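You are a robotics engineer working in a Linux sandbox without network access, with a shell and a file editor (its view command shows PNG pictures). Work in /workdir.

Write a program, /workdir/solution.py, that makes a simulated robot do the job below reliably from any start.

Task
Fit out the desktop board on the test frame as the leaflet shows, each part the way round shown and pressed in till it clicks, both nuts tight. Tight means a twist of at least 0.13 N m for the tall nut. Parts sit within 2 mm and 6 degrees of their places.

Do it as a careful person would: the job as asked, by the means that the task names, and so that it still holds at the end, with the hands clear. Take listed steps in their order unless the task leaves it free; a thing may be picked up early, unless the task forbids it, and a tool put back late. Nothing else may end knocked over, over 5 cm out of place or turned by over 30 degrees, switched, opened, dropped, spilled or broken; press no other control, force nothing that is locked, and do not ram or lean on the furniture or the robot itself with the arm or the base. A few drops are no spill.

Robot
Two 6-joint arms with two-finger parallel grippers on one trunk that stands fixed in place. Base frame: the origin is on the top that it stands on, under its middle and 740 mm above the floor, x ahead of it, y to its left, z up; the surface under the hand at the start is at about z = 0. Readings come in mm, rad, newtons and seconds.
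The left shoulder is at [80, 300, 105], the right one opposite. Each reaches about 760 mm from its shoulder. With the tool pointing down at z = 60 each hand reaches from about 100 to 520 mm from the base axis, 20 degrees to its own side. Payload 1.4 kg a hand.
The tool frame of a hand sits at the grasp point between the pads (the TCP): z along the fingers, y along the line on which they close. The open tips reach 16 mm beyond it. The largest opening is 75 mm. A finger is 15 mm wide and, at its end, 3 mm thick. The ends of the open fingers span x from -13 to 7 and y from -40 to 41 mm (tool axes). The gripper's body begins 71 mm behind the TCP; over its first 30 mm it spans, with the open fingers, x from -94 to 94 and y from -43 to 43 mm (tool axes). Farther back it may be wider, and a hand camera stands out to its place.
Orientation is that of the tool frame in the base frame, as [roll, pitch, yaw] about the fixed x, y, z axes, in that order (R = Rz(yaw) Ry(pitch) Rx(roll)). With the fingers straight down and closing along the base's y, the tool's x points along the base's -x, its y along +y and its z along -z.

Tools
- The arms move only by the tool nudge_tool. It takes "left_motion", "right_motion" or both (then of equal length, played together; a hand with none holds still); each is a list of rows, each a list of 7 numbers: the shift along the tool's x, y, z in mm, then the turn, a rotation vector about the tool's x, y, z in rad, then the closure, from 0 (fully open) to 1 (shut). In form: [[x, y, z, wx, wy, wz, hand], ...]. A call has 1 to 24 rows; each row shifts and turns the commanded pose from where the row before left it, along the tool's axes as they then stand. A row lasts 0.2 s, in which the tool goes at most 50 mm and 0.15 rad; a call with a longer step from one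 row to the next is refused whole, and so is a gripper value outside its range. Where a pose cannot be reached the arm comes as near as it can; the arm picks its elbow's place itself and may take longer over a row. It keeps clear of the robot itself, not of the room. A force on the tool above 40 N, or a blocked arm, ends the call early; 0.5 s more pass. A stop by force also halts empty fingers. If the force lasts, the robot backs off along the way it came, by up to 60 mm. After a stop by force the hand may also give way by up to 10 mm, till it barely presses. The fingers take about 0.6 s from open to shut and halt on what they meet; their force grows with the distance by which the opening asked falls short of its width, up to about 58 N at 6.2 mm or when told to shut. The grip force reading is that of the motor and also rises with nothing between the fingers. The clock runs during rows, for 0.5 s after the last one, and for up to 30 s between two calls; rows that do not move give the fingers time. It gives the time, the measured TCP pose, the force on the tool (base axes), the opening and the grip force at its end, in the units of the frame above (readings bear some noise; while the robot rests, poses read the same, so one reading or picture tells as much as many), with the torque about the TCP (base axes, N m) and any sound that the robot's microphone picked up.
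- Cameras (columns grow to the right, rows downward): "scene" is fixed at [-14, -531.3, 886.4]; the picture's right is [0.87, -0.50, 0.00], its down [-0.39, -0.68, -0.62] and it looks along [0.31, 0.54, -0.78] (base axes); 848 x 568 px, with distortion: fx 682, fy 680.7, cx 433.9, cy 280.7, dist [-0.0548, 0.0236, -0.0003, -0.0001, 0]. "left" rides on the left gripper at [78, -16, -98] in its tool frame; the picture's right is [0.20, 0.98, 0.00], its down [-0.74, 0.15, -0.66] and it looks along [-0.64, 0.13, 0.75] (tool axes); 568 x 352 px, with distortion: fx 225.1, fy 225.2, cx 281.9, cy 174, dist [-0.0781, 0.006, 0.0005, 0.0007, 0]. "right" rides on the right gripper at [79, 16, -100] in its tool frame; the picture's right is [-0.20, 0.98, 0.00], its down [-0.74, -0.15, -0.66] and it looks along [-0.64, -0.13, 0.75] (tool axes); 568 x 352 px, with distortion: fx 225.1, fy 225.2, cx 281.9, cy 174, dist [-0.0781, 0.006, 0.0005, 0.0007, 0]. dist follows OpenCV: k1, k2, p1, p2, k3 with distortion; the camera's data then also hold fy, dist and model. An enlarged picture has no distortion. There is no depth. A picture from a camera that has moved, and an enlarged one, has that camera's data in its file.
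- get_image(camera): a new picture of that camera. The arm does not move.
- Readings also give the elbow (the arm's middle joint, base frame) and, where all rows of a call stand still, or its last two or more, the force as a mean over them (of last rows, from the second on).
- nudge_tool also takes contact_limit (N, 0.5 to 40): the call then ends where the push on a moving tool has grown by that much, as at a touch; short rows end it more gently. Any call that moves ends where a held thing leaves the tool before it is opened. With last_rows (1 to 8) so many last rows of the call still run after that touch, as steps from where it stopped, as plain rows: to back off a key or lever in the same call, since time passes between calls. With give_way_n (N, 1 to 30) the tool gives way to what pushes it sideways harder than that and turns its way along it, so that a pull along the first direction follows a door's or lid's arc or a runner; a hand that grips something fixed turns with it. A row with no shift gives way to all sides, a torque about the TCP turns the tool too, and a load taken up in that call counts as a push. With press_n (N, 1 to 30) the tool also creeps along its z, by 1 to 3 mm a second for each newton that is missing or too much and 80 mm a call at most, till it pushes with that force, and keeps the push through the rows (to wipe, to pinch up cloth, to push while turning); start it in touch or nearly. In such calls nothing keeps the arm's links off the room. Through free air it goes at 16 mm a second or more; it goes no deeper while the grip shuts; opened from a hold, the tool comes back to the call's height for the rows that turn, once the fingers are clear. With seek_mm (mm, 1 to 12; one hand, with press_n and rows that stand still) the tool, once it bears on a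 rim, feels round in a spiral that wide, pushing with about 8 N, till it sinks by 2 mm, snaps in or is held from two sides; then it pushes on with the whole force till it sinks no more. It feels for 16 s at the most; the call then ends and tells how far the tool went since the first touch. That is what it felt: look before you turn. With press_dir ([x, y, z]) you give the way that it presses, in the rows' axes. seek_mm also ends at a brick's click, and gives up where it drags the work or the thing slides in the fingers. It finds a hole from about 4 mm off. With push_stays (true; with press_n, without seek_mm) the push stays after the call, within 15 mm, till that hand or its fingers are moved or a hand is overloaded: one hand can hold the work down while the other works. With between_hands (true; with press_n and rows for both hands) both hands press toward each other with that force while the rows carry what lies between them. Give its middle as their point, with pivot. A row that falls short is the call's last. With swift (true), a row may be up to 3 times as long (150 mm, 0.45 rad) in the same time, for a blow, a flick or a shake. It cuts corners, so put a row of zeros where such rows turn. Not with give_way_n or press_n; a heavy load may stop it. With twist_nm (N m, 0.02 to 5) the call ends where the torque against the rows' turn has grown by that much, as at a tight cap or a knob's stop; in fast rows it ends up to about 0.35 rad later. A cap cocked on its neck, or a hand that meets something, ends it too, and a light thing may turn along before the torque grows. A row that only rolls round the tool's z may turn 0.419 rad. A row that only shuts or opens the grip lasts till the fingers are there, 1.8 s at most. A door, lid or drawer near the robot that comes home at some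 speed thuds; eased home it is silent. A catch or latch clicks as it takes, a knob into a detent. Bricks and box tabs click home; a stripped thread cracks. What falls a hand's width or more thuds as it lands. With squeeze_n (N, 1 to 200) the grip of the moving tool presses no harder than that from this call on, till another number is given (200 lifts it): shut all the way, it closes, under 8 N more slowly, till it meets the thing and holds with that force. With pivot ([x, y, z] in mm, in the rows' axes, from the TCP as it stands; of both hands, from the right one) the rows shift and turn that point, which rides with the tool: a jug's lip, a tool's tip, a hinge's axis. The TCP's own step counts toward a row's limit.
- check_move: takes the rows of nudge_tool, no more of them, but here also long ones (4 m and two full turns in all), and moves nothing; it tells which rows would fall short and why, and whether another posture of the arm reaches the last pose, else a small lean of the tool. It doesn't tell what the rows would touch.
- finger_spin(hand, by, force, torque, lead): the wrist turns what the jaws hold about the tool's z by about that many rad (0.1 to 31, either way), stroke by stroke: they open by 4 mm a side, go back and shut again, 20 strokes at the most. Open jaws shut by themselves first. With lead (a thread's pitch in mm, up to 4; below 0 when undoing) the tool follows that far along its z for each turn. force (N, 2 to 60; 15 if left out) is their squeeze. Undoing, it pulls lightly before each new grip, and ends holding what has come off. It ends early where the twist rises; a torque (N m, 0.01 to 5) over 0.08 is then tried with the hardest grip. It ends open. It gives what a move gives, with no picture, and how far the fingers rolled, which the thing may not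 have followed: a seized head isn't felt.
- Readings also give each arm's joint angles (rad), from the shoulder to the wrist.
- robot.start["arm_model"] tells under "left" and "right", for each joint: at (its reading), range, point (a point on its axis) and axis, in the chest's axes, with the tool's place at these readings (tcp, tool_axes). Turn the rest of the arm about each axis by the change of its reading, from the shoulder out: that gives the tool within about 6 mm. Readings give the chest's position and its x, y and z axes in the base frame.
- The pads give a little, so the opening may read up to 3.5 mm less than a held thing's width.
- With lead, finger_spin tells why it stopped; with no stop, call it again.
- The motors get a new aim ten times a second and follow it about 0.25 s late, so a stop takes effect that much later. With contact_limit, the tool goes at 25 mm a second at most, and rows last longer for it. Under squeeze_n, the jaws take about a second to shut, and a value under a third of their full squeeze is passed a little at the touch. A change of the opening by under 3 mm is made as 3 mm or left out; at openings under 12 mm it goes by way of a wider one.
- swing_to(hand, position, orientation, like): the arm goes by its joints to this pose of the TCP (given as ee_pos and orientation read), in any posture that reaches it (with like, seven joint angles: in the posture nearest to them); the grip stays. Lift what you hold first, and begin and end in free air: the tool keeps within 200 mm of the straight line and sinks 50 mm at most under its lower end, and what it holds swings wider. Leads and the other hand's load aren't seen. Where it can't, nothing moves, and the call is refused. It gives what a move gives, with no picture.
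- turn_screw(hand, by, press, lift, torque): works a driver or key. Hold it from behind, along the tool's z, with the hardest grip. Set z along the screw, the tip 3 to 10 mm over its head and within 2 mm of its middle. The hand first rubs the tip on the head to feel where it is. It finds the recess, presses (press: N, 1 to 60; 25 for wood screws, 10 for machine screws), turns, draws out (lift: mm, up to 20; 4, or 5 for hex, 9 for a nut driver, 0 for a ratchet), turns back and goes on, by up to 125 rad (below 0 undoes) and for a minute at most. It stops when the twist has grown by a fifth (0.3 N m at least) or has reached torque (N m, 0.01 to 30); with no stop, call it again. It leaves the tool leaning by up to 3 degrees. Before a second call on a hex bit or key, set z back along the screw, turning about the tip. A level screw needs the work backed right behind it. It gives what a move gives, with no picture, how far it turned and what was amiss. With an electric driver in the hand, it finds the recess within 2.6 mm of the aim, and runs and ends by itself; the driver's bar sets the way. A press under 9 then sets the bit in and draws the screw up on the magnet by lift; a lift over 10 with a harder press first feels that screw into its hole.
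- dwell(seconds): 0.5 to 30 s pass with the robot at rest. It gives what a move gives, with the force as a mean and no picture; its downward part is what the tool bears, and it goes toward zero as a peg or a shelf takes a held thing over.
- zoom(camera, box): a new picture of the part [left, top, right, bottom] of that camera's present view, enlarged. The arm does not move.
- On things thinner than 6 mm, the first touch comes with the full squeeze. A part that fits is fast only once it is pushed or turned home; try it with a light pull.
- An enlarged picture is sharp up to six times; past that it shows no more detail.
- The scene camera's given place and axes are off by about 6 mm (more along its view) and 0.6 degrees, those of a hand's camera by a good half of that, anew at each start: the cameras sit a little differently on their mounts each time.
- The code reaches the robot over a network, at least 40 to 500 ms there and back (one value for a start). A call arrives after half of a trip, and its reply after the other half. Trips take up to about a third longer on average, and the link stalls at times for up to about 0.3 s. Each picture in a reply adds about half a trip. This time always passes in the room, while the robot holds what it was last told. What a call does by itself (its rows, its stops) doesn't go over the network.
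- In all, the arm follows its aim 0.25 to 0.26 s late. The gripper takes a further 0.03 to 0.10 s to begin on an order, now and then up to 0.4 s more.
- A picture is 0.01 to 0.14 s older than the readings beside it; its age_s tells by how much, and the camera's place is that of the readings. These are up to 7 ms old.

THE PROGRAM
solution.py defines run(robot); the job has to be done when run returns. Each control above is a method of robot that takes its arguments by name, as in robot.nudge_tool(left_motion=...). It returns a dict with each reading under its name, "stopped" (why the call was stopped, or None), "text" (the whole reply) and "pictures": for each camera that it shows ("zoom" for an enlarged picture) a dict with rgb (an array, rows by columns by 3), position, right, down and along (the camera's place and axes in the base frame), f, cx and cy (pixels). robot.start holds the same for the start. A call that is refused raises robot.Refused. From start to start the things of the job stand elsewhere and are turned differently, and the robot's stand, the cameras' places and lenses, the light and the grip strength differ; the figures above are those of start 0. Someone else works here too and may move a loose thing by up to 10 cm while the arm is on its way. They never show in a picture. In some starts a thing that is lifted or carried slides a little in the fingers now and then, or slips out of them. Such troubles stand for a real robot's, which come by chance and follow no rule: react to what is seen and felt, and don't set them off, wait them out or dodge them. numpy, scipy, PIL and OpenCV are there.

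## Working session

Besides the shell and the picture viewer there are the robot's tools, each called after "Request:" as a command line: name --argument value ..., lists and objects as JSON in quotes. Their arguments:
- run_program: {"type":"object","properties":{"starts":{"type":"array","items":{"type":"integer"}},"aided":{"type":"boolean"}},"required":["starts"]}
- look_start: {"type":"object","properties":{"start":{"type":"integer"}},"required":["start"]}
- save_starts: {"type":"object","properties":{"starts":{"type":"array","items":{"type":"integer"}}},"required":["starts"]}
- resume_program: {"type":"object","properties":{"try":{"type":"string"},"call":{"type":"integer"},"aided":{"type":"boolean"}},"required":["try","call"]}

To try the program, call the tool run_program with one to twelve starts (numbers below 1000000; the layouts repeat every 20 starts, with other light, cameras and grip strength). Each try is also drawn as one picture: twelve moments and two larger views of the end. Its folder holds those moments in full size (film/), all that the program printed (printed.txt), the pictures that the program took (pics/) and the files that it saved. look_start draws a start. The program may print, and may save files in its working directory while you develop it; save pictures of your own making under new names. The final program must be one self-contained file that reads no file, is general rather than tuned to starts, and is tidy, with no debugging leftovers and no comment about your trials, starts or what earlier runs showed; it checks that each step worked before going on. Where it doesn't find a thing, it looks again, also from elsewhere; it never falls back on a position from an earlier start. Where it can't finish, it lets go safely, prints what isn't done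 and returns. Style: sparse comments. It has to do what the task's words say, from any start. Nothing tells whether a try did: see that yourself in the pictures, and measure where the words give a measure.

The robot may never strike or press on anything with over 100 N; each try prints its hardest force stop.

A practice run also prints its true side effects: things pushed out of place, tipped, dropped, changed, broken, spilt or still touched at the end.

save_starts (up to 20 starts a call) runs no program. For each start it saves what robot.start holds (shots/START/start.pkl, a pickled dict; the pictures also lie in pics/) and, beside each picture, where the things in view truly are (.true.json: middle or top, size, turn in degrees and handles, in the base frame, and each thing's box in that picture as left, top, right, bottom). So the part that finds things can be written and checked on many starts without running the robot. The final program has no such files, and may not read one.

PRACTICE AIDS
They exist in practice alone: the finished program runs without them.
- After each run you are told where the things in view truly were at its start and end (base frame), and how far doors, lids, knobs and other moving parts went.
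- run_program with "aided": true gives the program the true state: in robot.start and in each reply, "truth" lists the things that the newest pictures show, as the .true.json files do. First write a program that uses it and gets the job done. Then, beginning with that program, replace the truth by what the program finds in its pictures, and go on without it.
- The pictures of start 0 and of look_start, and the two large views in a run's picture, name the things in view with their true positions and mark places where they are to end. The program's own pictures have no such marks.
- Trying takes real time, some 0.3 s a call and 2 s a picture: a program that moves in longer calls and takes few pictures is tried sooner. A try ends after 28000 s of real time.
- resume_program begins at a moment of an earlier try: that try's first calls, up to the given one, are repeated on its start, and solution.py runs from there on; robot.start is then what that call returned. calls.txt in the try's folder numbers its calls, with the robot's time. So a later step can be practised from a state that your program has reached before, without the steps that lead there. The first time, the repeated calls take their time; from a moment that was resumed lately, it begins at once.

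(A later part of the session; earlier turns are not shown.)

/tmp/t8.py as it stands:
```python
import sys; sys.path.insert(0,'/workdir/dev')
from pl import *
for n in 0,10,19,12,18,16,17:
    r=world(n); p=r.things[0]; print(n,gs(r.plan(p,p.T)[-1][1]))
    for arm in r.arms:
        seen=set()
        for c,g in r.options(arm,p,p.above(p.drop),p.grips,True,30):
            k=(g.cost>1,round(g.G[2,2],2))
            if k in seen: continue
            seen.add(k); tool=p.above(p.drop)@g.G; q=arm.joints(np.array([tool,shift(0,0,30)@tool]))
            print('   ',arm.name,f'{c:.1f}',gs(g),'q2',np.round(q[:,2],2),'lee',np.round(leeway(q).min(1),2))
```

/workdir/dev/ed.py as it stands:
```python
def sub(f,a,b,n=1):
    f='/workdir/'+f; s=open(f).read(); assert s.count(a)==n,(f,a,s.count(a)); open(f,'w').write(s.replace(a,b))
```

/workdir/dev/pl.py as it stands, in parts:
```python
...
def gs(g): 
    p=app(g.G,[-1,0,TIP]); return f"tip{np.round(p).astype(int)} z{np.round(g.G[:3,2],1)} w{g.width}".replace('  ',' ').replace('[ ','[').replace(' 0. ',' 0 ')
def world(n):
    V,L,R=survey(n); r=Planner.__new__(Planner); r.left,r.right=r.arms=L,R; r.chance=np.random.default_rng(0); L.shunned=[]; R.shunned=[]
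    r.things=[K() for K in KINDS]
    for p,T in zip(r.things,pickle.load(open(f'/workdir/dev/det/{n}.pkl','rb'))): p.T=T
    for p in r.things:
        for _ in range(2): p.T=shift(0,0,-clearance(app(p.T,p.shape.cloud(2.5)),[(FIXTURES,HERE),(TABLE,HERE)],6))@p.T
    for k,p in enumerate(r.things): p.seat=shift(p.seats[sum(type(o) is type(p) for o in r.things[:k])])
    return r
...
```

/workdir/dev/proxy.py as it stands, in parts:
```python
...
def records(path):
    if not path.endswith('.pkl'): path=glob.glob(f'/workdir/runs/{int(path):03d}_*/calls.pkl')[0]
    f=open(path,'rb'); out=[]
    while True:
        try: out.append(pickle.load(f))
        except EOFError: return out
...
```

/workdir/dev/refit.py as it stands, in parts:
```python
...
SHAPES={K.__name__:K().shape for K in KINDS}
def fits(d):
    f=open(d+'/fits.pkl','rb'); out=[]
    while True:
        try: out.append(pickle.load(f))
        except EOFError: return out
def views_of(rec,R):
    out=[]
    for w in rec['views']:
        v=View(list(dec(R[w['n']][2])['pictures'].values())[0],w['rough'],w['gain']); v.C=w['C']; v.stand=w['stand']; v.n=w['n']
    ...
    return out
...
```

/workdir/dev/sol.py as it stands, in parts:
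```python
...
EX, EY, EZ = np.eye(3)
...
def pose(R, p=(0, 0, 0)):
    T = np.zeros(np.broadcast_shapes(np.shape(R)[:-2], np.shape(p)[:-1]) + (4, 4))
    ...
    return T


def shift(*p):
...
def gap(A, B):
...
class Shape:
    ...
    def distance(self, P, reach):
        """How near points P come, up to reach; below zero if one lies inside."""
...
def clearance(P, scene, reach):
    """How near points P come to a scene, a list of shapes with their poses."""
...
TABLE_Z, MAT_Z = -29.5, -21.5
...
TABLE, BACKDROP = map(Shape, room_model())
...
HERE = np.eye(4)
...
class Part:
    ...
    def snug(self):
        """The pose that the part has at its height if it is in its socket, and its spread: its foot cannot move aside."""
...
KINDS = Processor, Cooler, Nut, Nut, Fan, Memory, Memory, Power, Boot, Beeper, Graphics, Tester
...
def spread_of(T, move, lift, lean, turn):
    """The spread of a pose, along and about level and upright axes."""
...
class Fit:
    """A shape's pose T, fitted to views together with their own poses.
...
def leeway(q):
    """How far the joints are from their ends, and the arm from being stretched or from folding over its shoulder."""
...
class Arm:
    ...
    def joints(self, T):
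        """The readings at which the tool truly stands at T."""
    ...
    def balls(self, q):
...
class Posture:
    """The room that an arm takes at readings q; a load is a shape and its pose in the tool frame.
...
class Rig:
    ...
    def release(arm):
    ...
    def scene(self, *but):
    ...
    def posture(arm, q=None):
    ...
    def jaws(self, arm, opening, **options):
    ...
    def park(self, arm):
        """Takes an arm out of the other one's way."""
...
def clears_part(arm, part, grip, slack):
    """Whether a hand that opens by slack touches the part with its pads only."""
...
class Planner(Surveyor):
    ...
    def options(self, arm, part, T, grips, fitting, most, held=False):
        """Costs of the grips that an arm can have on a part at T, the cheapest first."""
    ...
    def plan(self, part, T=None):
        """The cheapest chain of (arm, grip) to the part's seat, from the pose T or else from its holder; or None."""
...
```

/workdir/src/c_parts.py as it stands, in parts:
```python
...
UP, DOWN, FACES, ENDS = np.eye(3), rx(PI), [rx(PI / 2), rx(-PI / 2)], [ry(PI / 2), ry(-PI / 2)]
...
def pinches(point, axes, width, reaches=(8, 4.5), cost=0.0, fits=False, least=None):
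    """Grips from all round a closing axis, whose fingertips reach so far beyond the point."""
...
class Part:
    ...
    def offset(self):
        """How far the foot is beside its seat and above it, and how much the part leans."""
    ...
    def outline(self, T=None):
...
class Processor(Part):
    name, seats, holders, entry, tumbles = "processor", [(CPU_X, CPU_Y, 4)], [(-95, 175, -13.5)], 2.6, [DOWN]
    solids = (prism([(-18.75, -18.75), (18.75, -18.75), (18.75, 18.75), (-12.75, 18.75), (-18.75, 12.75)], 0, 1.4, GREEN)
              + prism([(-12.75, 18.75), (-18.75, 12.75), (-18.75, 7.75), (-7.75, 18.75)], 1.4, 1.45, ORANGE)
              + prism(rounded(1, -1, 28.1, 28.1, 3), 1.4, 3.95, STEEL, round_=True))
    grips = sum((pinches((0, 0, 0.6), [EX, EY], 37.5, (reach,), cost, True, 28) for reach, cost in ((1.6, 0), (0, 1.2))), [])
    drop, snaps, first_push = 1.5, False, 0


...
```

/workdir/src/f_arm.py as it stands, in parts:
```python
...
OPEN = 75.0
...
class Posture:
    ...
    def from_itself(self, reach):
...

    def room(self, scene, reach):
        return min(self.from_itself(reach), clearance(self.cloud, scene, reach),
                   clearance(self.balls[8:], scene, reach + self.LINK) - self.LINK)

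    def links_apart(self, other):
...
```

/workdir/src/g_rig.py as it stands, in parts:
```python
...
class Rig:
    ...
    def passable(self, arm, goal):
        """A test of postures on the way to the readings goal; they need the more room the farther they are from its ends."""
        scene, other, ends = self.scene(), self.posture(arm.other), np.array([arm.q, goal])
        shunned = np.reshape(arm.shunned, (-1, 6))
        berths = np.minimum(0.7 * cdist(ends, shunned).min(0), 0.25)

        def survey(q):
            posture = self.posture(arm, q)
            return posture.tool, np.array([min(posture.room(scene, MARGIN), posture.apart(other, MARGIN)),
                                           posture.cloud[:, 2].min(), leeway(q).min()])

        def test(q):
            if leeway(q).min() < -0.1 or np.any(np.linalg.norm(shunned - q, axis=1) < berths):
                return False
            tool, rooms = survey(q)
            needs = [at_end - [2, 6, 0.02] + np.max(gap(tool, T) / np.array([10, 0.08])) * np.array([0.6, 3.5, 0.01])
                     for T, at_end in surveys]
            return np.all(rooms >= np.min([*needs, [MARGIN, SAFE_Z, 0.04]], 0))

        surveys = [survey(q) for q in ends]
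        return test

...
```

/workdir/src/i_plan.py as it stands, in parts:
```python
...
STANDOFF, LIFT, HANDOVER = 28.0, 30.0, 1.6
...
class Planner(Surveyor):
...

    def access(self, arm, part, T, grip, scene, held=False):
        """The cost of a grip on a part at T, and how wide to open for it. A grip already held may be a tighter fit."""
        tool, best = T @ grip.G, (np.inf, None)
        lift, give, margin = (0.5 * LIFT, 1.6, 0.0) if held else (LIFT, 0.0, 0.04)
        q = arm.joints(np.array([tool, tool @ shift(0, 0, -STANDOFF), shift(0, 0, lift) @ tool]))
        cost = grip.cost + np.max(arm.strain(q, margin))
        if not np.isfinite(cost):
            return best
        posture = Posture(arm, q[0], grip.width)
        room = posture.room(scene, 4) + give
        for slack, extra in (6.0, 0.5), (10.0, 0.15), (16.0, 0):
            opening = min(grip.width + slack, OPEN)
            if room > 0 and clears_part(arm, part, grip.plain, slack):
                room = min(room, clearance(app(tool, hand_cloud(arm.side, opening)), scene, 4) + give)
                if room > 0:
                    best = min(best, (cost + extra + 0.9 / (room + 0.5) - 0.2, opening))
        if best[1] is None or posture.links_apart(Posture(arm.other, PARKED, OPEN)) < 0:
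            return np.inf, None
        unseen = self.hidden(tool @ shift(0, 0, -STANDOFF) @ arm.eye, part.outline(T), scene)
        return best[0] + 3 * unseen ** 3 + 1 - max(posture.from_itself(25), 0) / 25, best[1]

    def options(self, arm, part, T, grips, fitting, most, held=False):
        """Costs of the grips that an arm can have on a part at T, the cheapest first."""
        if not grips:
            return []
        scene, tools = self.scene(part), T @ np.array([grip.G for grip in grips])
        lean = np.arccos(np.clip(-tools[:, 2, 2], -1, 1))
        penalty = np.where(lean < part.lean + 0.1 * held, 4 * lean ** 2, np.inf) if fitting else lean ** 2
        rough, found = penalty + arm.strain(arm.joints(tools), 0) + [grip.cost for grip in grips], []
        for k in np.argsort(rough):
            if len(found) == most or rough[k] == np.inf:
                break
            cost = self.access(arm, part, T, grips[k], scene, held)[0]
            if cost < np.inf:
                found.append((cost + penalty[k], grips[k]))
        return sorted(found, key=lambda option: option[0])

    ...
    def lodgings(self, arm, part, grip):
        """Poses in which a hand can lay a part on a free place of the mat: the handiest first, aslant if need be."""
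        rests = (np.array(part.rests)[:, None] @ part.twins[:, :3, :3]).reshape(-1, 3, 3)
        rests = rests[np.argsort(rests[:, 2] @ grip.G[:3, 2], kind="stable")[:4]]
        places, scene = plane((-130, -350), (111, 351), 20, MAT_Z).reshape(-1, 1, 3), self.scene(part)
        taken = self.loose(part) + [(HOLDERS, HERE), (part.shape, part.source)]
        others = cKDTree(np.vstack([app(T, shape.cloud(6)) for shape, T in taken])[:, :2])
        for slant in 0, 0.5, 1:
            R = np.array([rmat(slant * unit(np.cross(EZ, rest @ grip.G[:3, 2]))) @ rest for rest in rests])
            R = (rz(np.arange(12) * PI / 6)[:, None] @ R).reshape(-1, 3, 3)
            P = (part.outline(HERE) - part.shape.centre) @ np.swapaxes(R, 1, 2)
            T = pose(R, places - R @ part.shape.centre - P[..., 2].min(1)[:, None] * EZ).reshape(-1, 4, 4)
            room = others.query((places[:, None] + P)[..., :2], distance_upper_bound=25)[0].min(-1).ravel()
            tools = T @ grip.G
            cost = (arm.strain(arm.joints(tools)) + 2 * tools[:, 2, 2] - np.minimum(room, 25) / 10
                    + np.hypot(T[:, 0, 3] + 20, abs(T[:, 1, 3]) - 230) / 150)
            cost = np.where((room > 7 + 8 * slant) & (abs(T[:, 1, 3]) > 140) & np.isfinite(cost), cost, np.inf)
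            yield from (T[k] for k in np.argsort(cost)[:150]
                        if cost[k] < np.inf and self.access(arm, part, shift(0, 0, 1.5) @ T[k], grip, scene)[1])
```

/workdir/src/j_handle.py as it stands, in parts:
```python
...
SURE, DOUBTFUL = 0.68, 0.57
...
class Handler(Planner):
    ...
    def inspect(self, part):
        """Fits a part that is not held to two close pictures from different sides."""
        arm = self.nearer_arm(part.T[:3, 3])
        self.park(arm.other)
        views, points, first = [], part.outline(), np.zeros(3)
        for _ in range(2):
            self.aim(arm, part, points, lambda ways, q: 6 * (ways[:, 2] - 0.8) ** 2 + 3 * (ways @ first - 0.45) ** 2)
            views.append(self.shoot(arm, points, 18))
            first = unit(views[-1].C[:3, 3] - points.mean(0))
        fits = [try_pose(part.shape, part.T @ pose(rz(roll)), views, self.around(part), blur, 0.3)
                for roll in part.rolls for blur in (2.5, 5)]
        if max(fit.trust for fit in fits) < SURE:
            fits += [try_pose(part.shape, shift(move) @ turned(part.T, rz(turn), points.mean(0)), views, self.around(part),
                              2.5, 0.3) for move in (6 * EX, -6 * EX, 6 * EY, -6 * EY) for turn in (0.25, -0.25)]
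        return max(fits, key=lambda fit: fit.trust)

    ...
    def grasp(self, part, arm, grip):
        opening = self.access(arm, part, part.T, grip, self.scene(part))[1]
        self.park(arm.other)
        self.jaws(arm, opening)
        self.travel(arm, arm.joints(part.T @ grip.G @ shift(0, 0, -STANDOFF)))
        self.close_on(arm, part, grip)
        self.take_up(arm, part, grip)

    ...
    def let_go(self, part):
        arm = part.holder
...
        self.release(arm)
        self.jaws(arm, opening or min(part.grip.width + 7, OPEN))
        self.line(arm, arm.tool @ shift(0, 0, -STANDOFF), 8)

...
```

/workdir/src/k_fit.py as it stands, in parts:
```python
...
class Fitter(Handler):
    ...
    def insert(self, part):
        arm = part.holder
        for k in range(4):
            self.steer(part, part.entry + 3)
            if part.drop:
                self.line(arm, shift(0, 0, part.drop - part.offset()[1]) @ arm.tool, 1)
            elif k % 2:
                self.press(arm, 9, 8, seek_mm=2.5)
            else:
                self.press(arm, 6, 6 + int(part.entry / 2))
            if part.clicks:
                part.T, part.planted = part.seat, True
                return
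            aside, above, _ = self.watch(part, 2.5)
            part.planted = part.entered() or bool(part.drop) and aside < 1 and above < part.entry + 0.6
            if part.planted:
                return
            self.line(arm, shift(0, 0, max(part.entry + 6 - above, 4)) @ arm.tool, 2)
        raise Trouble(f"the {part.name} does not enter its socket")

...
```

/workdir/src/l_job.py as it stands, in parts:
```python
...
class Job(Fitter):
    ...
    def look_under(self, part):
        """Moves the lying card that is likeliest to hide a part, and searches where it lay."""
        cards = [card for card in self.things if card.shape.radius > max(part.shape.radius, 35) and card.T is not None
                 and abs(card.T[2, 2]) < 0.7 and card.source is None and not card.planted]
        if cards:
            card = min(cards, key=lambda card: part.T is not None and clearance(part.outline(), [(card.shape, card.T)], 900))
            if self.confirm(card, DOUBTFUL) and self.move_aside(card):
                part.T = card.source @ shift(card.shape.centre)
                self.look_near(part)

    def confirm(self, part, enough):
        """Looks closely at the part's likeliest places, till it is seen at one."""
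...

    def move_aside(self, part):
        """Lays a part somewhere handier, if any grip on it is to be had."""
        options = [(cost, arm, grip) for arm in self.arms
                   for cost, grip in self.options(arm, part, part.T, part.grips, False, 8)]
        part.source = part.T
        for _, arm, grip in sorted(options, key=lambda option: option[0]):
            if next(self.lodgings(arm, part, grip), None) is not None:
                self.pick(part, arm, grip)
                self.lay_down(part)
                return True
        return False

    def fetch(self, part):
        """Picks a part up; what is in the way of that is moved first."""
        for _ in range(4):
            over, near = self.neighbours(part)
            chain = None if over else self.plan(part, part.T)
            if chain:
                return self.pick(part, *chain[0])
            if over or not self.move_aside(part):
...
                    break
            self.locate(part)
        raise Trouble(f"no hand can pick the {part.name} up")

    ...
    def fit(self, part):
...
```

```bash
cd /workdir; cat > /tmp/e4.py <<'E'
import sys; sys.path.insert(0,'/workdir/dev')
from ed import sub
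F='src/c_parts.py'
sub(F,'''    grips = sum((pinches((0, 0, 0.6), [EX, EY], 37.5, (reach,), cost, True, 28) for reach, cost in ((1.6, 0), (0, 1.2))), [])
    drop, snaps, first_push = 1.5, False, 0
''','''    grips, drop, snaps, first_push = [], 2.0, False, 0
    for reach, cost in (1.6, 0), (0.7, 0.6), (0.2, 1.6):
        grips += pinches((0, 0, 0.6), [EX, EY], 37.5, (reach,), cost, True, 28)
''')
sub('src/k_fit.py',"shift(0, 0, part.drop - part.offset()[1])","shift(0, 0, part.drop - 0.5 - part.offset()[1])")
sub('src/g_rig.py','''"""A test of postures on the way to the readings goal; they need the more room the farther they are from its ends."""''','''"""A test of postures on a way to the readings goal: the farther from its ends, the more room they need."""''')
sub('src/l_job.py','''            card = min(cards, key=lambda card: part.T is not None and clearance(part.outline(), [(card.shape, card.T)], 900))
''','''            card = min(cards, key=lambda c: part.T is not None and clearance(part.outline(), [(c.shape, c.T)], 900))
''')
E
python3 /tmp/e4.py; python3 dev/build.py; python3 dev/lint.py; python3 /tmp/t8.py | grep -v "^ "; cat dev/refit.py | head -30; cat > /tmp/t9.py <<'E'
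import sys; sys.path.insert(0,'/workdir/dev')
from pl import *
r=world(16)
for k in 2,9:
    p=r.things[k]; print(p.name,p.T[:3,3],[(a.name,len(r.options(a,p,p.T,p.grips,False,100))) for a in r.arms])
r=world(3); p=r.things[0]; p.T=shift(-129,227,MAT_Z); print([(a.name,gs(g)) for a,g in r.plan(p,p.T)],r.cost)
p.T=shift(-129,227,MAT_Z+3.95)@pose(DOWN); print([(a.name,gs(g)) for a,g in r.plan(p,p.T)],r.cost)
E
python3 /tmp/t9.py
```

```text
unused: ['anchored']
long lines: [] lines 2371
0 tip[0 0 0] z[0. -0.3 -1. ] w37.5
10 tip[0 0 0] z[0.3 0 -1. ] w37.5
19 tip[0 0 0] z[0.3 0 -1. ] w37.5
12 tip[0 0 0] z[0.  0.3 -1. ] w37.5
18 tip[0 0 -1] z[0. 0 -1.] w37.5
16 tip[0 0 -1] z[0. 0 -1.] w37.5
17 tip[0 0 -1] z[0. 0 -1.] w37.5
"""refit(builder, kind, runs): bundle-fit a parametric part model to logged fits"""
import sys; sys.path.insert(0,'/workdir/dev')
from hooks import *
import cad
from cad import P
SHAPES={K.__name__:K().shape for K in KINDS}
def fits(d):
    f=open(d+'/fits.pkl','rb'); out=[]
    while True:
        try: out.append(pickle.load(f))
        except EOFError: return out
def views_of(rec,R):
    out=[]
    for w in rec['views']:
        v=View(list(dec(R[w['n']][2])['pictures'].values())[0],w['rough'],w['gain']); v.C=w['C']; v.stand=w['stand']; v.n=w['n']
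        v.own=[(hand_model(w['side'],round(2*w['own'][0])/2,True),w['own'][1])]; v.others=[(hand_model(-w['side'],round(w['other'][0])),w['other'][1])]; out.append(v)
    return out
def load(runs,kind,keep=lambda r:True):
    out=[]
    for run in runs:
        for d in sorted(glob.glob(f'/workdir/runs/{run}*')):
            if not os.path.exists(d+'/fits.pkl'): continue
            F=[r for r in fits(d) if r['part']==kind and keep(r)]
            if F:
                R=records(d+'/calls.pkl')
                for r in F: r['V']=views_of(r,R); r['S']=[(TABLE,HERE)]+[(SHAPES[k],T) for k,T in r['scene']]; r['dir']=d; out.append(r)
    return out
def refit(builder,recs,shiny=False,blurs=(1,.8,.6,.5,.4,.3,.3,.25,.25,.2,.2),fixed=(),show=8,sig=1.0,size=(380,235)):
    bodies={};cams={};pairs=[]
    for i,r in enumerate(recs):
nut [-179.63  325.97  -24.3 ] [('left', 1), ('right', 0)]
beeper [-154.9    19.31  -23.17] [('left', 2), ('right', 0)]
[('left', 'tip[0 0 0] z[0. 0 -1.] w37.5')] 2.558492553837733
[('left', 'tip[0 0 2] z[0. 0 1.] w37.5'), ('right', 'tip[0 0 0] z[0.3 0 -1. ] w37.5')] 4.779364457366787
```

```bash
cd /workdir; cat > /tmp/t9.py <<'E'
import sys; sys.path.insert(0,'/workdir/dev')
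from pl import *
for n,k in (16,2),(16,3),(16,9),(3,2),(3,3),(18,3),(15,3),(5,9):
    r=world(n); p=r.things[k]; print(n,p.name,np.round(p.T[:3,3]),np.round(p.T[:3,2],1),'base',np.round(app(inv(r.left.base),p.T[:3,3])))
    sc=r.scene(p); out=[]
    for arm in r.arms:
        for g in p.grips:
            tool=p.T@g.G; q=arm.joints(np.array([tool,tool@shift(0,0,-28),shift(0,0,30)@tool])); le=leeway(q).min()
            if not le>0 or not clears_part(arm,p,g,6.0): continue
            P=Posture(arm,q[0],g.width+6)
            fl=min(clearance(P.cloud,[s for s in sc if s[0] is not STAND],4),clearance(Posture(arm,q[0],g.width).cloud,[s for s in sc if s[0] is not STAND],4))
            if fl<0: continue
            c,b=P.as_read
            out.append((min(cdist(c,b[:12]).min()-49,STAND.distance(c,30),clearance(P.cloud,[(STAND,r.left.base)],30),100*le),arm.name[0],round(cdist(c,b[:12]).min()-49),round(STAND.distance(c,30)),round(clearance(P.cloud,[(STAND,r.left.base)],30)),round(clearance(P.balls[8:],sc,70)-42),round(le,2),round(fl,1),gs(g)))
    out.sort(key=lambda o:-o[0]); print('  n',len(out),'>0',sum(o[0]>0 for o in out),'>-5',sum(o[0]>-5 for o in out),'>-10',sum(o[0]>-10 for o in out))
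    for o in out[:3]: print('    ',*o[1:])
E
python3 /tmp/t9.py
```

```text
16 nut [-180.  326.  -24.] [-0.  -1.   0.1] base [119. 275.   5.]
  n 68 >0 1 >-5 2 >-10 4
     l 11 9 4 28 0.25 0.5 tip[4 1 37] z[0.9 0.3 -0.3] w17.8
     l -4 14 5 28 0.23 0.1 tip[3 1 12] z[0.9 0.3 -0.3] w11
     r 136 3 -7 4 0.43 0.6 tip[3 2 35] z[0.6 0.4 -0.7] w17.8
16 nut [-172.  385.  -24.] [ 0.8 -0.4  0.4] base [126. 334.   5.]
  n 126 >0 15 >-5 25 >-10 25
     l 19 30 30 28 0.19 0.4 tip[4 -2 37] z[0.8 -0.5 -0.3] w17.8
     l 30 30 30 28 0.18 1.2 tip[3 -2 36] z[0.7 -0.4 -0.5] w17.8
     l 40 30 30 28 0.15 0.8 tip[3 -2 35] z[0.6 -0.4 -0.7] w17.8
16 beeper [-155.   19.  -23.] [-0.5  0.9 -0. ] base [145. -32.   6.]
  n 8 >0 2 >-5 2 >-10 4
     l 91 16 10 28 0.48 0.1 tip[0 -3 18] z[0. -1. 0.] w12
     l 92 14 10 28 0.49 0.0 tip[0 -4 18] z[0. -1. 0.] w12
     l 105 -4 -5 28 0.71 1.2 tip[0 -3 17] z[0. -1. -0.3] w12
3 nut [-62. 389. -23.] [0.9 0.5 0.1] base [299. 493.   3.]
  n 25 >0 25 >-5 25 >-10 25
     l 103 30 30 28 0.69 0.9 tip[4 -2 39] z[0.8 -0.5 0.3] w17.8
     l 88 30 30 28 0.44 2.4 tip[4 -2 38] z[0.9 -0.5 0 ] w17.8
     l 111 30 30 28 0.7 0.2 tip[4 -1 40] z[0.8 -0.2 0.5] w17.8
3 nut [-163.  166.  -24.] [-0.  -1.   0.1] base [195. 271.   2.]
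  n 39 >0 33 >-5 38 >-10 38
     l 29 30 30 28 0.36 0.0 tip[3 1 14] z[0.8 0.5 0.3] w11
     l 29 30 30 28 0.38 0.1 tip[4 2 23] z[0.8 0.5 0.3] w11
     l 29 30 30 28 0.37 0.1 tip[3 1 23] z[0.8 0.5 0.3] w11
18 nut [-159.  361.  -19.] [ 0.9 -0.4  0.3] base [184. 365.   9.]
  n 108 >0 62 >-5 78 >-10 85
     l 52 30 30 28 0.33 2.0 tip[4 -2 38] z[0.9 -0.5 0 ] w17.8
     l 36 30 30 28 0.41 3.9 tip[7 -2 36] z[0.9 -0.3 -0.3] w17.8
     l 36 30 30 28 0.4 4 tip[4 -1 37] z[0.9 -0.3 -0.3] w17.8
15 nut [-101.  273.  -16.] [-0.8  0.6  0.1] base [237. 277.  12.]
  n 55 >0 41 >-5 42 >-10 51
     l 42 30 30 28 0.31 0.6 tip[4 1 38] z[1. 0.3 0 ] w17.8
     l 31 30 30 28 0.3 0.5 tip[4 0 23] z[1. -0.  0.3] w11
     l 45 30 30 28 0.32 0.0 tip[4 1 22] z[1. 0.3 0 ] w11
5 beeper [-173.  -27.  -22.] [1.  0.1 0. ] base [177.  25.   4.]
  n 46 >0 20 >-5 20 >-10 20
     l 88 30 30 28 0.45 1.9 tip[-3 -2 3] z[-0.8 -0.5 -0.3] w10.8
     l 88 30 30 28 0.45 3.4 tip[-2 -1 4] z[-0.8 -0.5 -0.3] w10.8
     r 98 30 30 28 0.24 1.9 tip[-3 -2 3] z[-0.8 -0.5 -0.3] w10.8
```

```bash
cd /workdir; cat > /tmp/e5.py <<'E'
import sys; sys.path.insert(0,'/workdir/dev')
from ed import sub
F='src/f_arm.py'
sub(F,'''    def room(self, scene, reach):
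        return min(self.from_itself(reach), clearance(self.cloud, scene, reach),
                   clearance(self.balls[8:], scene, reach + self.LINK) - self.LINK)
''','''    def from_scene(self, scene, reach):
        return min(clearance(self.cloud, scene, reach), clearance(self.balls[8:], scene, reach + self.LINK) - self.LINK)

    def room(self, scene, reach):
        return min(self.from_itself(reach), self.from_scene(scene, reach))
''')
F='src/i_plan.py'
sub(F,'''    def access(self, arm, part, T, grip, scene, held=False):
        """The cost of a grip on a part at T, and how wide to open for it. A grip already held may be a tighter fit."""
''','''    def access(self, arm, part, T, grip, scene, lenient=False):
        """The cost of a grip on a part at T, and how wide to open for it; if lenient, the fingers may brush things."""
''')
sub(F,"if held else (LIFT","if lenient else (LIFT")
sub(F,'''        room = posture.room(scene, 4) + give
''','''        room, own = posture.from_scene(scene, 4) + give, posture.from_itself(25)
''')
sub(F,"        if best[1] is None or posture","        if best[1] is None or own < -4 * give or posture")
sub(F,"1 - max(posture.from_itself(25), 0) / 25, best[1]","1 - own / 25, best[1]")
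sub(F,"most, held=False):","most, lenient=False):")
sub(F,"0.1 * held,","0.1 * lenient,")
sub(F,"scene, held)[0]","scene, lenient)[0]")
sub(F,'''    def options(self,''','''    def opening_for(self, arm, part, T, grip):
        openings = (self.access(arm, part, T, grip, self.scene(part), lenient)[1] for lenient in (False, True))
        return next(filter(None, openings), min(grip.width + 7, OPEN))

    def options(self,''')
sub(F,"shift(0, 0, 1.5) @ T[k], grip, scene)[1])","T[k], grip, scene, True)[1])")
F='src/j_handle.py'
sub(F,'''        opening = self.access(arm, part, part.T, grip, self.scene(part))[1]
        self.park(arm.other)
        self.jaws(arm, opening)
''','''        self.park(arm.other)
        self.jaws(arm, self.opening_for(arm, part, part.T, grip))
''')
sub(F,'''        opening = self.access(arm, part, shift(0, 0, 1) @ part.now, part.grip, self.scene(part), True)[1]
        self.release(arm)
        self.jaws(arm, opening or min(part.grip.width + 7, OPEN))
''','''        opening = self.opening_for(arm, part, shift(0, 0, 1) @ part.now, part.grip)
        self.release(arm)
        self.jaws(arm, opening)
''')
F='src/l_job.py'
sub(F,'''    def move_aside(self, part):
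''','''    def move_aside(self, part, lenient=False):
''')
sub(F,"part.grips, False, 8)]","part.grips, False, 8, lenient)]")
sub(F,'''                if not any(self.confirm(other, DOUBTFUL) and self.move_aside(other) for other in over + near):
                    break
''','''                moved = any(self.confirm(other, DOUBTFUL) and self.move_aside(other) for other in over + near)
                if not (moved or self.move_aside(part, True)):
                    break
''')
E
python3 /tmp/e5.py; python3 dev/build.py; python3 dev/lint.py; cat > /tmp/t10.py <<'E'
import sys; sys.path.insert(0,'/workdir/dev')
from refit import *
kind=sys.argv[1]
for run in sys.argv[2:]:
  d=glob.glob(f'/workdir/runs/024_start{run}')[0]; R=records(d+'/calls.pkl'); out=[]
  K=[k for k in KINDS if k.__name__==kind][0]; p=K()
  for rec in fits(d):
    if rec['part']!=kind or rec['held']: continue
    p.T=rec['T']; p.seat=min((shift(s) for s in p.seats),key=lambda S:gap(S,p.T)[0])
    if gap(p.seat,p.T)[0]>12: continue
    S=[(TABLE,HERE)]+[(SHAPES[q],T) for q,T in rec['scene']]
    V=views_of(rec,R)
    for v in V: v.doubt=np.diag(np.repeat([0.4+0.6*2.5,0.002+0.003*2.5],3))
    o=p.offset(); T,sp=p.snug(); res=[]
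    for T0,s in (T,sp),(p.seat,sp),(rec['T'],spread_of(T,1,2.5,.05,.05)):
        f=Fit(p.shape,T0,s,V,S,2.5,True,None,0.2); p.T=f.T; a=p.offset(); res.append(f'e{f.edges:.2f} {a[0]:.1f} {a[1]:4.1f} {np.degrees(a[2]):.1f}')
    print(run,rec['n'],len(V),f"old e{rec['e']:.2f} {o[0]:.1f} {o[1]:4.1f} {np.degrees(o[2]):.1f} |",' | '.join(res))
E
python3 /tmp/t10.py Memory 2 6 7 | awk '$3>=2'
```

```text
unused: ['anchored']
long lines: [] lines 2377
2 635 4 old e0.77 0.9  6.6 0.9 | e0.77 0.8  6.7 0.9 | e0.77 0.8  6.7 1.0 | e0.77 0.9  6.6 0.9
2 651 2 old e0.77 0.9  6.0 1.6 | e0.77 0.7  5.3 1.7 | e0.77 0.7  5.2 1.7 | e0.76 1.1  6.4 1.7
2 666 2 old e0.73 2.2  3.6 3.8 | e0.71 1.0  5.1 3.3 | e0.72 1.0  4.9 3.3 | e0.74 3.1  2.8 4.2
2 673 4 old e0.66 1.3  6.1 5.5 | e0.66 1.0  5.9 5.1 | e0.67 1.1  5.7 5.1 | e0.66 1.4  6.1 5.5
2 677 4 old e0.67 1.3  6.0 5.6 | e0.66 1.0  5.8 5.0 | e0.67 1.0  5.6 5.2 | e0.67 1.3  6.1 5.5
2 693 2 old e0.71 0.7  4.7 2.5 | e0.71 0.6  4.2 2.4 | e0.71 0.6  4.0 2.4 | e0.72 1.7  4.2 1.8
2 706 2 old e0.68 2.5  0.8 1.1 | e0.68 1.6  1.3 0.2 | e0.68 1.6  1.3 0.2 | e0.67 2.9 -0.1 1.4
2 766 4 old e0.79 0.8  5.5 0.3 | e0.78 0.7  5.4 0.3 | e0.78 0.7  5.3 0.3 | e0.79 0.8  5.5 0.3
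2 782 2 old e0.78 0.8  6.3 0.8 | e0.78 0.6  6.2 0.7 | e0.78 0.6  6.2 0.7 | e0.78 1.0  6.0 1.0
2 797 2 old e0.75 1.8  4.4 2.7 | e0.73 0.8  4.9 2.1 | e0.74 0.8  4.6 2.1 | e0.75 2.9  3.5 3.4
2 804 4 old e0.71 0.9  5.1 0.6 | e0.71 0.8  5.1 0.8 | e0.71 0.8  5.1 0.7 | e0.69 1.1  5.0 0.5
2 808 4 old e0.69 1.1  5.0 0.4 | e0.71 0.8  5.1 0.8 | e0.71 0.9  5.2 0.7 | e0.69 1.1  5.0 0.4
2 824 2 old e0.76 0.6  5.4 1.5 | e0.76 0.5  5.5 1.6 | e0.76 0.5  5.3 1.6 | e0.76 0.6  5.4 1.4
2 839 2 old e0.67 3.7  1.5 1.0 | e0.71 0.6  3.4 4.1 | e0.71 0.6  3.2 4.1 | e0.67 4.0  0.5 1.0
2 846 4 old e0.73 0.4  4.2 3.4 | e0.73 0.3  4.1 3.3 | e0.73 0.3  4.1 3.3 | e0.73 0.4  4.2 3.3
2 850 4 old e0.73 0.3  4.2 3.4 | e0.73 0.3  4.1 3.3 | e0.73 0.3  4.1 3.3 | e0.73 0.4  4.2 3.4
2 864 2 old e0.71 0.8  1.5 2.3 | e0.71 0.2  1.7 2.1 | e0.71 0.2  1.7 2.1 | e0.71 1.0  1.4 2.2
2 878 2 old e0.67 3.1 -0.3 1.3 | e0.66 2.0  0.9 0.6 | e0.66 2.0  1.1 0.6 | e0.67 3.2 -0.3 1.5
2 885 4 old e0.70 0.3  0.6 3.4 | e0.70 0.3  0.7 3.4 | e0.70 0.3  0.7 3.4 | e0.70 0.4  0.7 3.5
2 889 4 old e0.70 0.3  0.7 3.4 | e0.70 0.3  0.6 3.4 | e0.70 0.3  0.7 3.3 | e0.70 0.3  0.7 3.4
6 840 4 old e0.80 0.3  5.2 1.3 | e0.80 0.3  5.2 1.2 | e0.80 0.3  5.2 1.2 | e0.80 0.3  5.2 1.3
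6 856 2 old e0.81 0.9  4.7 2.9 | e0.80 0.1  4.7 2.5 | e0.80 0.1  4.7 2.5 | e0.81 1.4  4.5 3.1
6 869 2 old e0.75 2.1 -0.0 3.6 | e0.75 0.4  0.4 2.8 | e0.75 0.4  0.6 2.8 | e0.79 2.9 -1.2 4.1
6 923 4 old e0.75 0.6  5.6 0.9 | e0.75 0.4  5.8 0.9 | e0.75 0.4  5.9 1.0 | e0.75 0.6  5.6 0.9
6 939 2 old e0.80 1.4  3.6 2.3 | e0.80 0.1  4.1 1.8 | e0.80 0.1  4.1 1.9 | e0.81 1.5  3.6 2.4
6 952 2 old e0.74 1.9 -0.3 2.9 | e0.75 0.4 -0.1 2.1 | e0.75 0.4  0.3 2.1 | e0.78 2.4 -1.0 3.1
7 739 2 old e0.62 3.7  6.0 4.1 | e0.75 0.7  6.1 1.0 | e0.75 0.8  5.9 1.0 | e0.59 3.9  5.7 4.3
7 748 4 old e0.64 1.3  5.2 0.6 | e0.64 1.2  5.3 0.6 | e0.64 1.2  5.3 0.6 | e0.64 1.3  5.2 0.6
7 752 4 old e0.64 1.3  5.2 0.6 | e0.64 1.2  5.3 0.5 | e0.64 1.2  5.2 0.5 | e0.64 1.3  5.2 0.6
7 768 2 old e0.78 0.6  4.9 2.3 | e0.78 0.2  4.5 1.7 | e0.78 0.2  4.4 1.7 | e0.78 1.0  4.8 2.4
7 781 2 old e0.77 1.6  0.6 2.8 | e0.75 0.3  0.7 2.1 | e0.76 0.3  0.9 2.1 | e0.77 2.4 -0.7 3.2
7 835 4 old e0.77 1.0  6.2 0.7 | e0.78 0.7  6.5 0.7 | e0.77 0.8  6.5 0.7 | e0.77 1.0  6.2 0.7
7 851 2 old e0.76 0.9  5.1 2.5 | e0.76 0.7  5.8 2.5 | e0.76 0.7  5.7 2.5 | e0.76 0.8  6.1 2.5
7 866 2 old e0.76 1.7  3.8 4.8 | e0.76 0.9  5.9 4.5 | e0.76 1.0  5.3 4.5 | e0.76 2.0  3.3 4.9
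7 887 2 old e0.77 1.6  4.6 4.0 | e0.77 0.2  4.9 3.4 | e0.77 0.2  4.8 3.4 | e0.77 1.8  4.7 4.2
7 900 2 old e0.72 2.0  0.0 5.6 | e0.73 0.4  0.3 4.7 | e0.73 0.4  0.6 4.7 | e0.74 2.4 -0.7 6.0
```

```bash
cd /workdir; cat dev/full.py; cat dev/hooks.py; wc -l src/*.py; cat solution.py | head
```

```text
import sys,os; sys.path.insert(0,'/workdir/dev')
from hooks import *
import hooks
class Cap(BaseException): pass
def note(*a):
    log('##',*a); print(f'[{hooks.ROBOT.n}]',*[str(x)[:400 if 'Traceback' not in str(x) else 4000] for x in a],file=open('brief.txt','a'))
def patch(cap,attempts,go_on):
    sol.print=lambda *a:note(*a); sol.ATTEMPTS=attempts
    fit=Job.fit
    def fit2(self,part):
        checkpoint(self); t=hooks.ROBOT.t; note('>',part.name)
        try: fit(self,part)
        except Trouble as e:
            if not go_on: raise
            note('FAILED',e); self.clear_hands(); return
        o=part.offset(); note(f'ok {part.name} {o[0]:.1f} {o[1]:.1f} {np.degrees(o[2]):.1f} k{part.clicks} {hooks.ROBOT.t-t:.0f}s')
    Job.fit=fit2
    for owner,name in ((Job,'look_near'),(Job,'look_everywhere'),(Job,'move_aside'),(Handler,'hand_over'),(Handler,'lay_down'),(Fitter,'shove'),(Fitter,'stands'),(Fitter,'poke'),(Job,'withdraw'),(Handler,'grasp'),(Fitter,'hover'),(Handler,'let_go'),(Fitter,'tighten')):
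        def mk(f,name):
            def g(self,*a,**k):
                if name=='withdraw' and isinstance(sys.exc_info()[1],ValueError): note(traceback.format_exc())
                if hooks.ROBOT.n>cap and name in('withdraw','grasp'): raise Cap()
                log('--',name,getattr(a[0],'name','') if a else ''); return f(self,*a,**k)
            return g
        setattr(owner,name,mk(getattr(owner,name),name))
    wrap(Job,'spot',lambda r,dt,self,parts,*a:log('spot',*[f'{p.name[:4]}{f1(p.T[:3,3],0) if p.T is not None else None}+{len(p.guesses)}' for p in parts],f'{dt:.0f}s'))
def end(job):
    print(f'calls {hooks.ROBOT.n} t {hooks.ROBOT.t:.0f} cpu {time.process_time():.0f}', 'undone',[p.name[:4] for p in job.things if not p.done])
def runner(cap=1650,attempts=4,go_on=True):
    def run(robot):
        robot=Log(robot); install(robot); patch(cap,attempts,go_on); jobs=[]
        wrap(Job,'__init__',lambda r,dt,self,*a:jobs.append(self))
        try: sol.run(robot)
        except Cap: note('CAP')
        except Exception:
            note(traceback.format_exc()); print('CRASH')
        end(jobs[0])
    return run
run=runner()
def resume(path,only=None,cap=900,attempts=4,skip=0):
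    def run(robot):
        job=restore(robot,path); patch(cap,attempts,True)
        try:
            for p in [p for p in job.things if not p.done][skip:][:only]: job.fit(p)
            job.clear_hands()
        except Cap: note('CAP')
        except Exception:
            note(traceback.format_exc()); print('CRASH')
        end(job)
    return run
from dbg import *
import os,traceback,builtins
LOG=None; ROBOT=None; NPIC=[0]
def log(*a):
    print(f'[{ROBOT.n} {ROBOT.t:.0f}s]',*a,file=LOG,flush=True)
def f1(v,n=1): return '('+' '.join(f'{x:.{n}f}' for x in v)+')'
def crop(v,shape,T,scene,text=None,size=(426,264),which=(0,1)):
    w=copy.copy(v); s=size[0]/v.size[0]
    w.rgb=cv2.resize(v.rgb,size,interpolation=cv2.INTER_AREA); w.f=v.f*s; w.c=(v.c+.5)*s-.5; w.size=np.array(size,float)
    return draw(w,[(shape,T),(FIXTURES,HERE)]+scene+v.hidden_by(),1,which,text)
def keep(fit,part):
    V=[dict(n=v.n,C=v.C,rough=v.rough,gain=v.arm.gain,stand=v.arm.name if v.stand is v.arm else v.n,side=v.arm.side,own=(v.op,v.own[0][1]),other=(v.op2,v.others[0][1])) for v in fit.views]
    names={id(t.shape):type(t).__name__ for t in RIG.things}
    pickle.dump(dict(n=ROBOT.n,part=type(part).__name__,T=fit.T,views=V,scene=[(names[id(s)],T) for s,T in fit.scene if id(s) in names],held=part.holder and part.holder.name,e=fit.edges,a=fit.anchored),FITS); FITS.flush()
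def save_fit(fit,tag):
    os.makedirs('fits',exist_ok=True)
    mont([crop(v,fit.shape,fit.T,fit.scene,f'{tag} e{fit.edges:.2f} a{fit.anchored:.2f}' if k==0 else None) for k,v in enumerate(fit.views)],f'fits/{ROBOT.n:04d}_{tag}.jpg',len(fit.views),1,['']*9)
def install(robot,pics=True):
    global LOG,ROBOT,FITS
    FITS=open('fits.pkl','wb')
    def snap(v,dt,self,arm,*a,**k):
        global RIG
        RIG=self; v.n=ROBOT.n; v.op=arm.opening; v.op2=arm.other.opening
    wrap(Rig,'snap',snap)
    ROBOT=robot; LOG=open('log.txt','w')
    def sight(fit,dt,self,part,arms,*a,**k):
        s=f'  sight e{fit.edges:.2f} a{fit.anchored:.2f} c{fit.colours:.2f}'
        if part.seat is not None and gap(fit.T,part.seat)[0]<40: s+=' seat'+f1(tw(inv(part.seat)@fit.T))
        if part.holder: s+=' tip'+f1(app(part.grip.G,[-1,0,TIP]))+' z'+f1(part.grip.G[:3,2],2)
        for arm in arms: s+=f' {arm.name[0]}fix'+f1(arm.tool[:3,3]-(inv(arm.fix)@arm.tool)[:3,3])
        log(s,f'{dt:.1f}s')
        keep(fit,part)
        if pics: save_fit(fit,part.name[:4])
    wrap(Handler,'sight',sight)
    def insp(fit,dt,self,part):
        log(f'inspect {part.name} e{fit.edges:.2f} c{fit.colours:.2f} t{fit.trust:.2f} at',f1(fit.T[:3,3]),'z',f1(fit.T[:3,2],2),f'{dt:.1f}s')
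        keep(fit,part)
        if pics: save_fit(fit,'i'+part.name[:4])
    wrap(Handler,'inspect',insp)
    def gs(g): return 'tip'+f1(app(g.G,[-1,0,TIP]),0)+' z'+f1(g.G[:3,2],1)+f' w{g.width}'
    wrap(Planner,'plan',lambda pl,dt,self,part,*a:log('plan',part.name,f'{self.cost:.1f}',pl and [a.name[0]+' '+gs(g) for a,g in pl],f'{dt:.1f}s'))
    def call(rep,dt,self,control,**k):
        if control in('zoom','get_image'): return
        h='left' if 'left_motion' in k or k.get('hand')=='left' else 'right'; arm=getattr(self,h)
        opts={a:b for a,b in k.items() if 'motion' not in a and a not in('press_dir','pivot')}; rows=k.get(h+'_motion')
        extra={a:b for a,b in rep.items() if not a.startswith(('left','right','chest')) and a not in('t','text','pictures','stopped','truth') and not a.startswith('stop')}
        grip=rows and not np.any(np.array(rows)[:,:6])
        if opts or rep['stopped'] or extra or grip: log(f'  {h[0]} {control[:6]} {len(rows or [])} {opts} tip',f1(app(arm.tool,[0,0,TIP])),'F',f1(arm.force,0),f'open {arm.opening:.1f}'+(f' G{rep[h+"_gripper_force"]:.0f}' if arm.closure==1 else ''),(rep['stopped'] or '')[:75],extra or '')
    wrap(Rig,'call',call)
def checkpoint(r):
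    os.makedirs('cp',exist_ok=True); robot=r.robot; r.robot=None
    V=r.first_views; r.first_views=None
    if not os.path.exists('first.pkl'): pickle.dump(V,open('first.pkl','wb'))
    pickle.dump(r,open(f'cp/{ROBOT.n:04d}.pkl','wb')); r.robot=robot; r.first_views=V; log('CP')
def restore(robot,path):
    r=pickle.load(open(path,'rb')); r.robot=Log(robot); install(r.robot)
    r.first_views=pickle.load(open(os.path.dirname(path)+'/../first.pkl','rb'))
    for a in r.arms: a.take(robot.start)
    for p in r.things: p.shape=Shape(type(p).solids,p.shiny)
    return r
   249 src/a_geom.py
   126 src/b_models.py
   180 src/c_parts.py
   239 src/d_vision.py
   232 src/e_find.py
   192 src/f_arm.py
   288 src/g_rig.py
    95 src/h_survey.py
   170 src/i_plan.py
   170 src/j_handle.py
   199 src/k_fit.py
   237 src/l_job.py
  2377 total
import sys; sys.path.insert(0,'/workdir/dev')
from full import run
```

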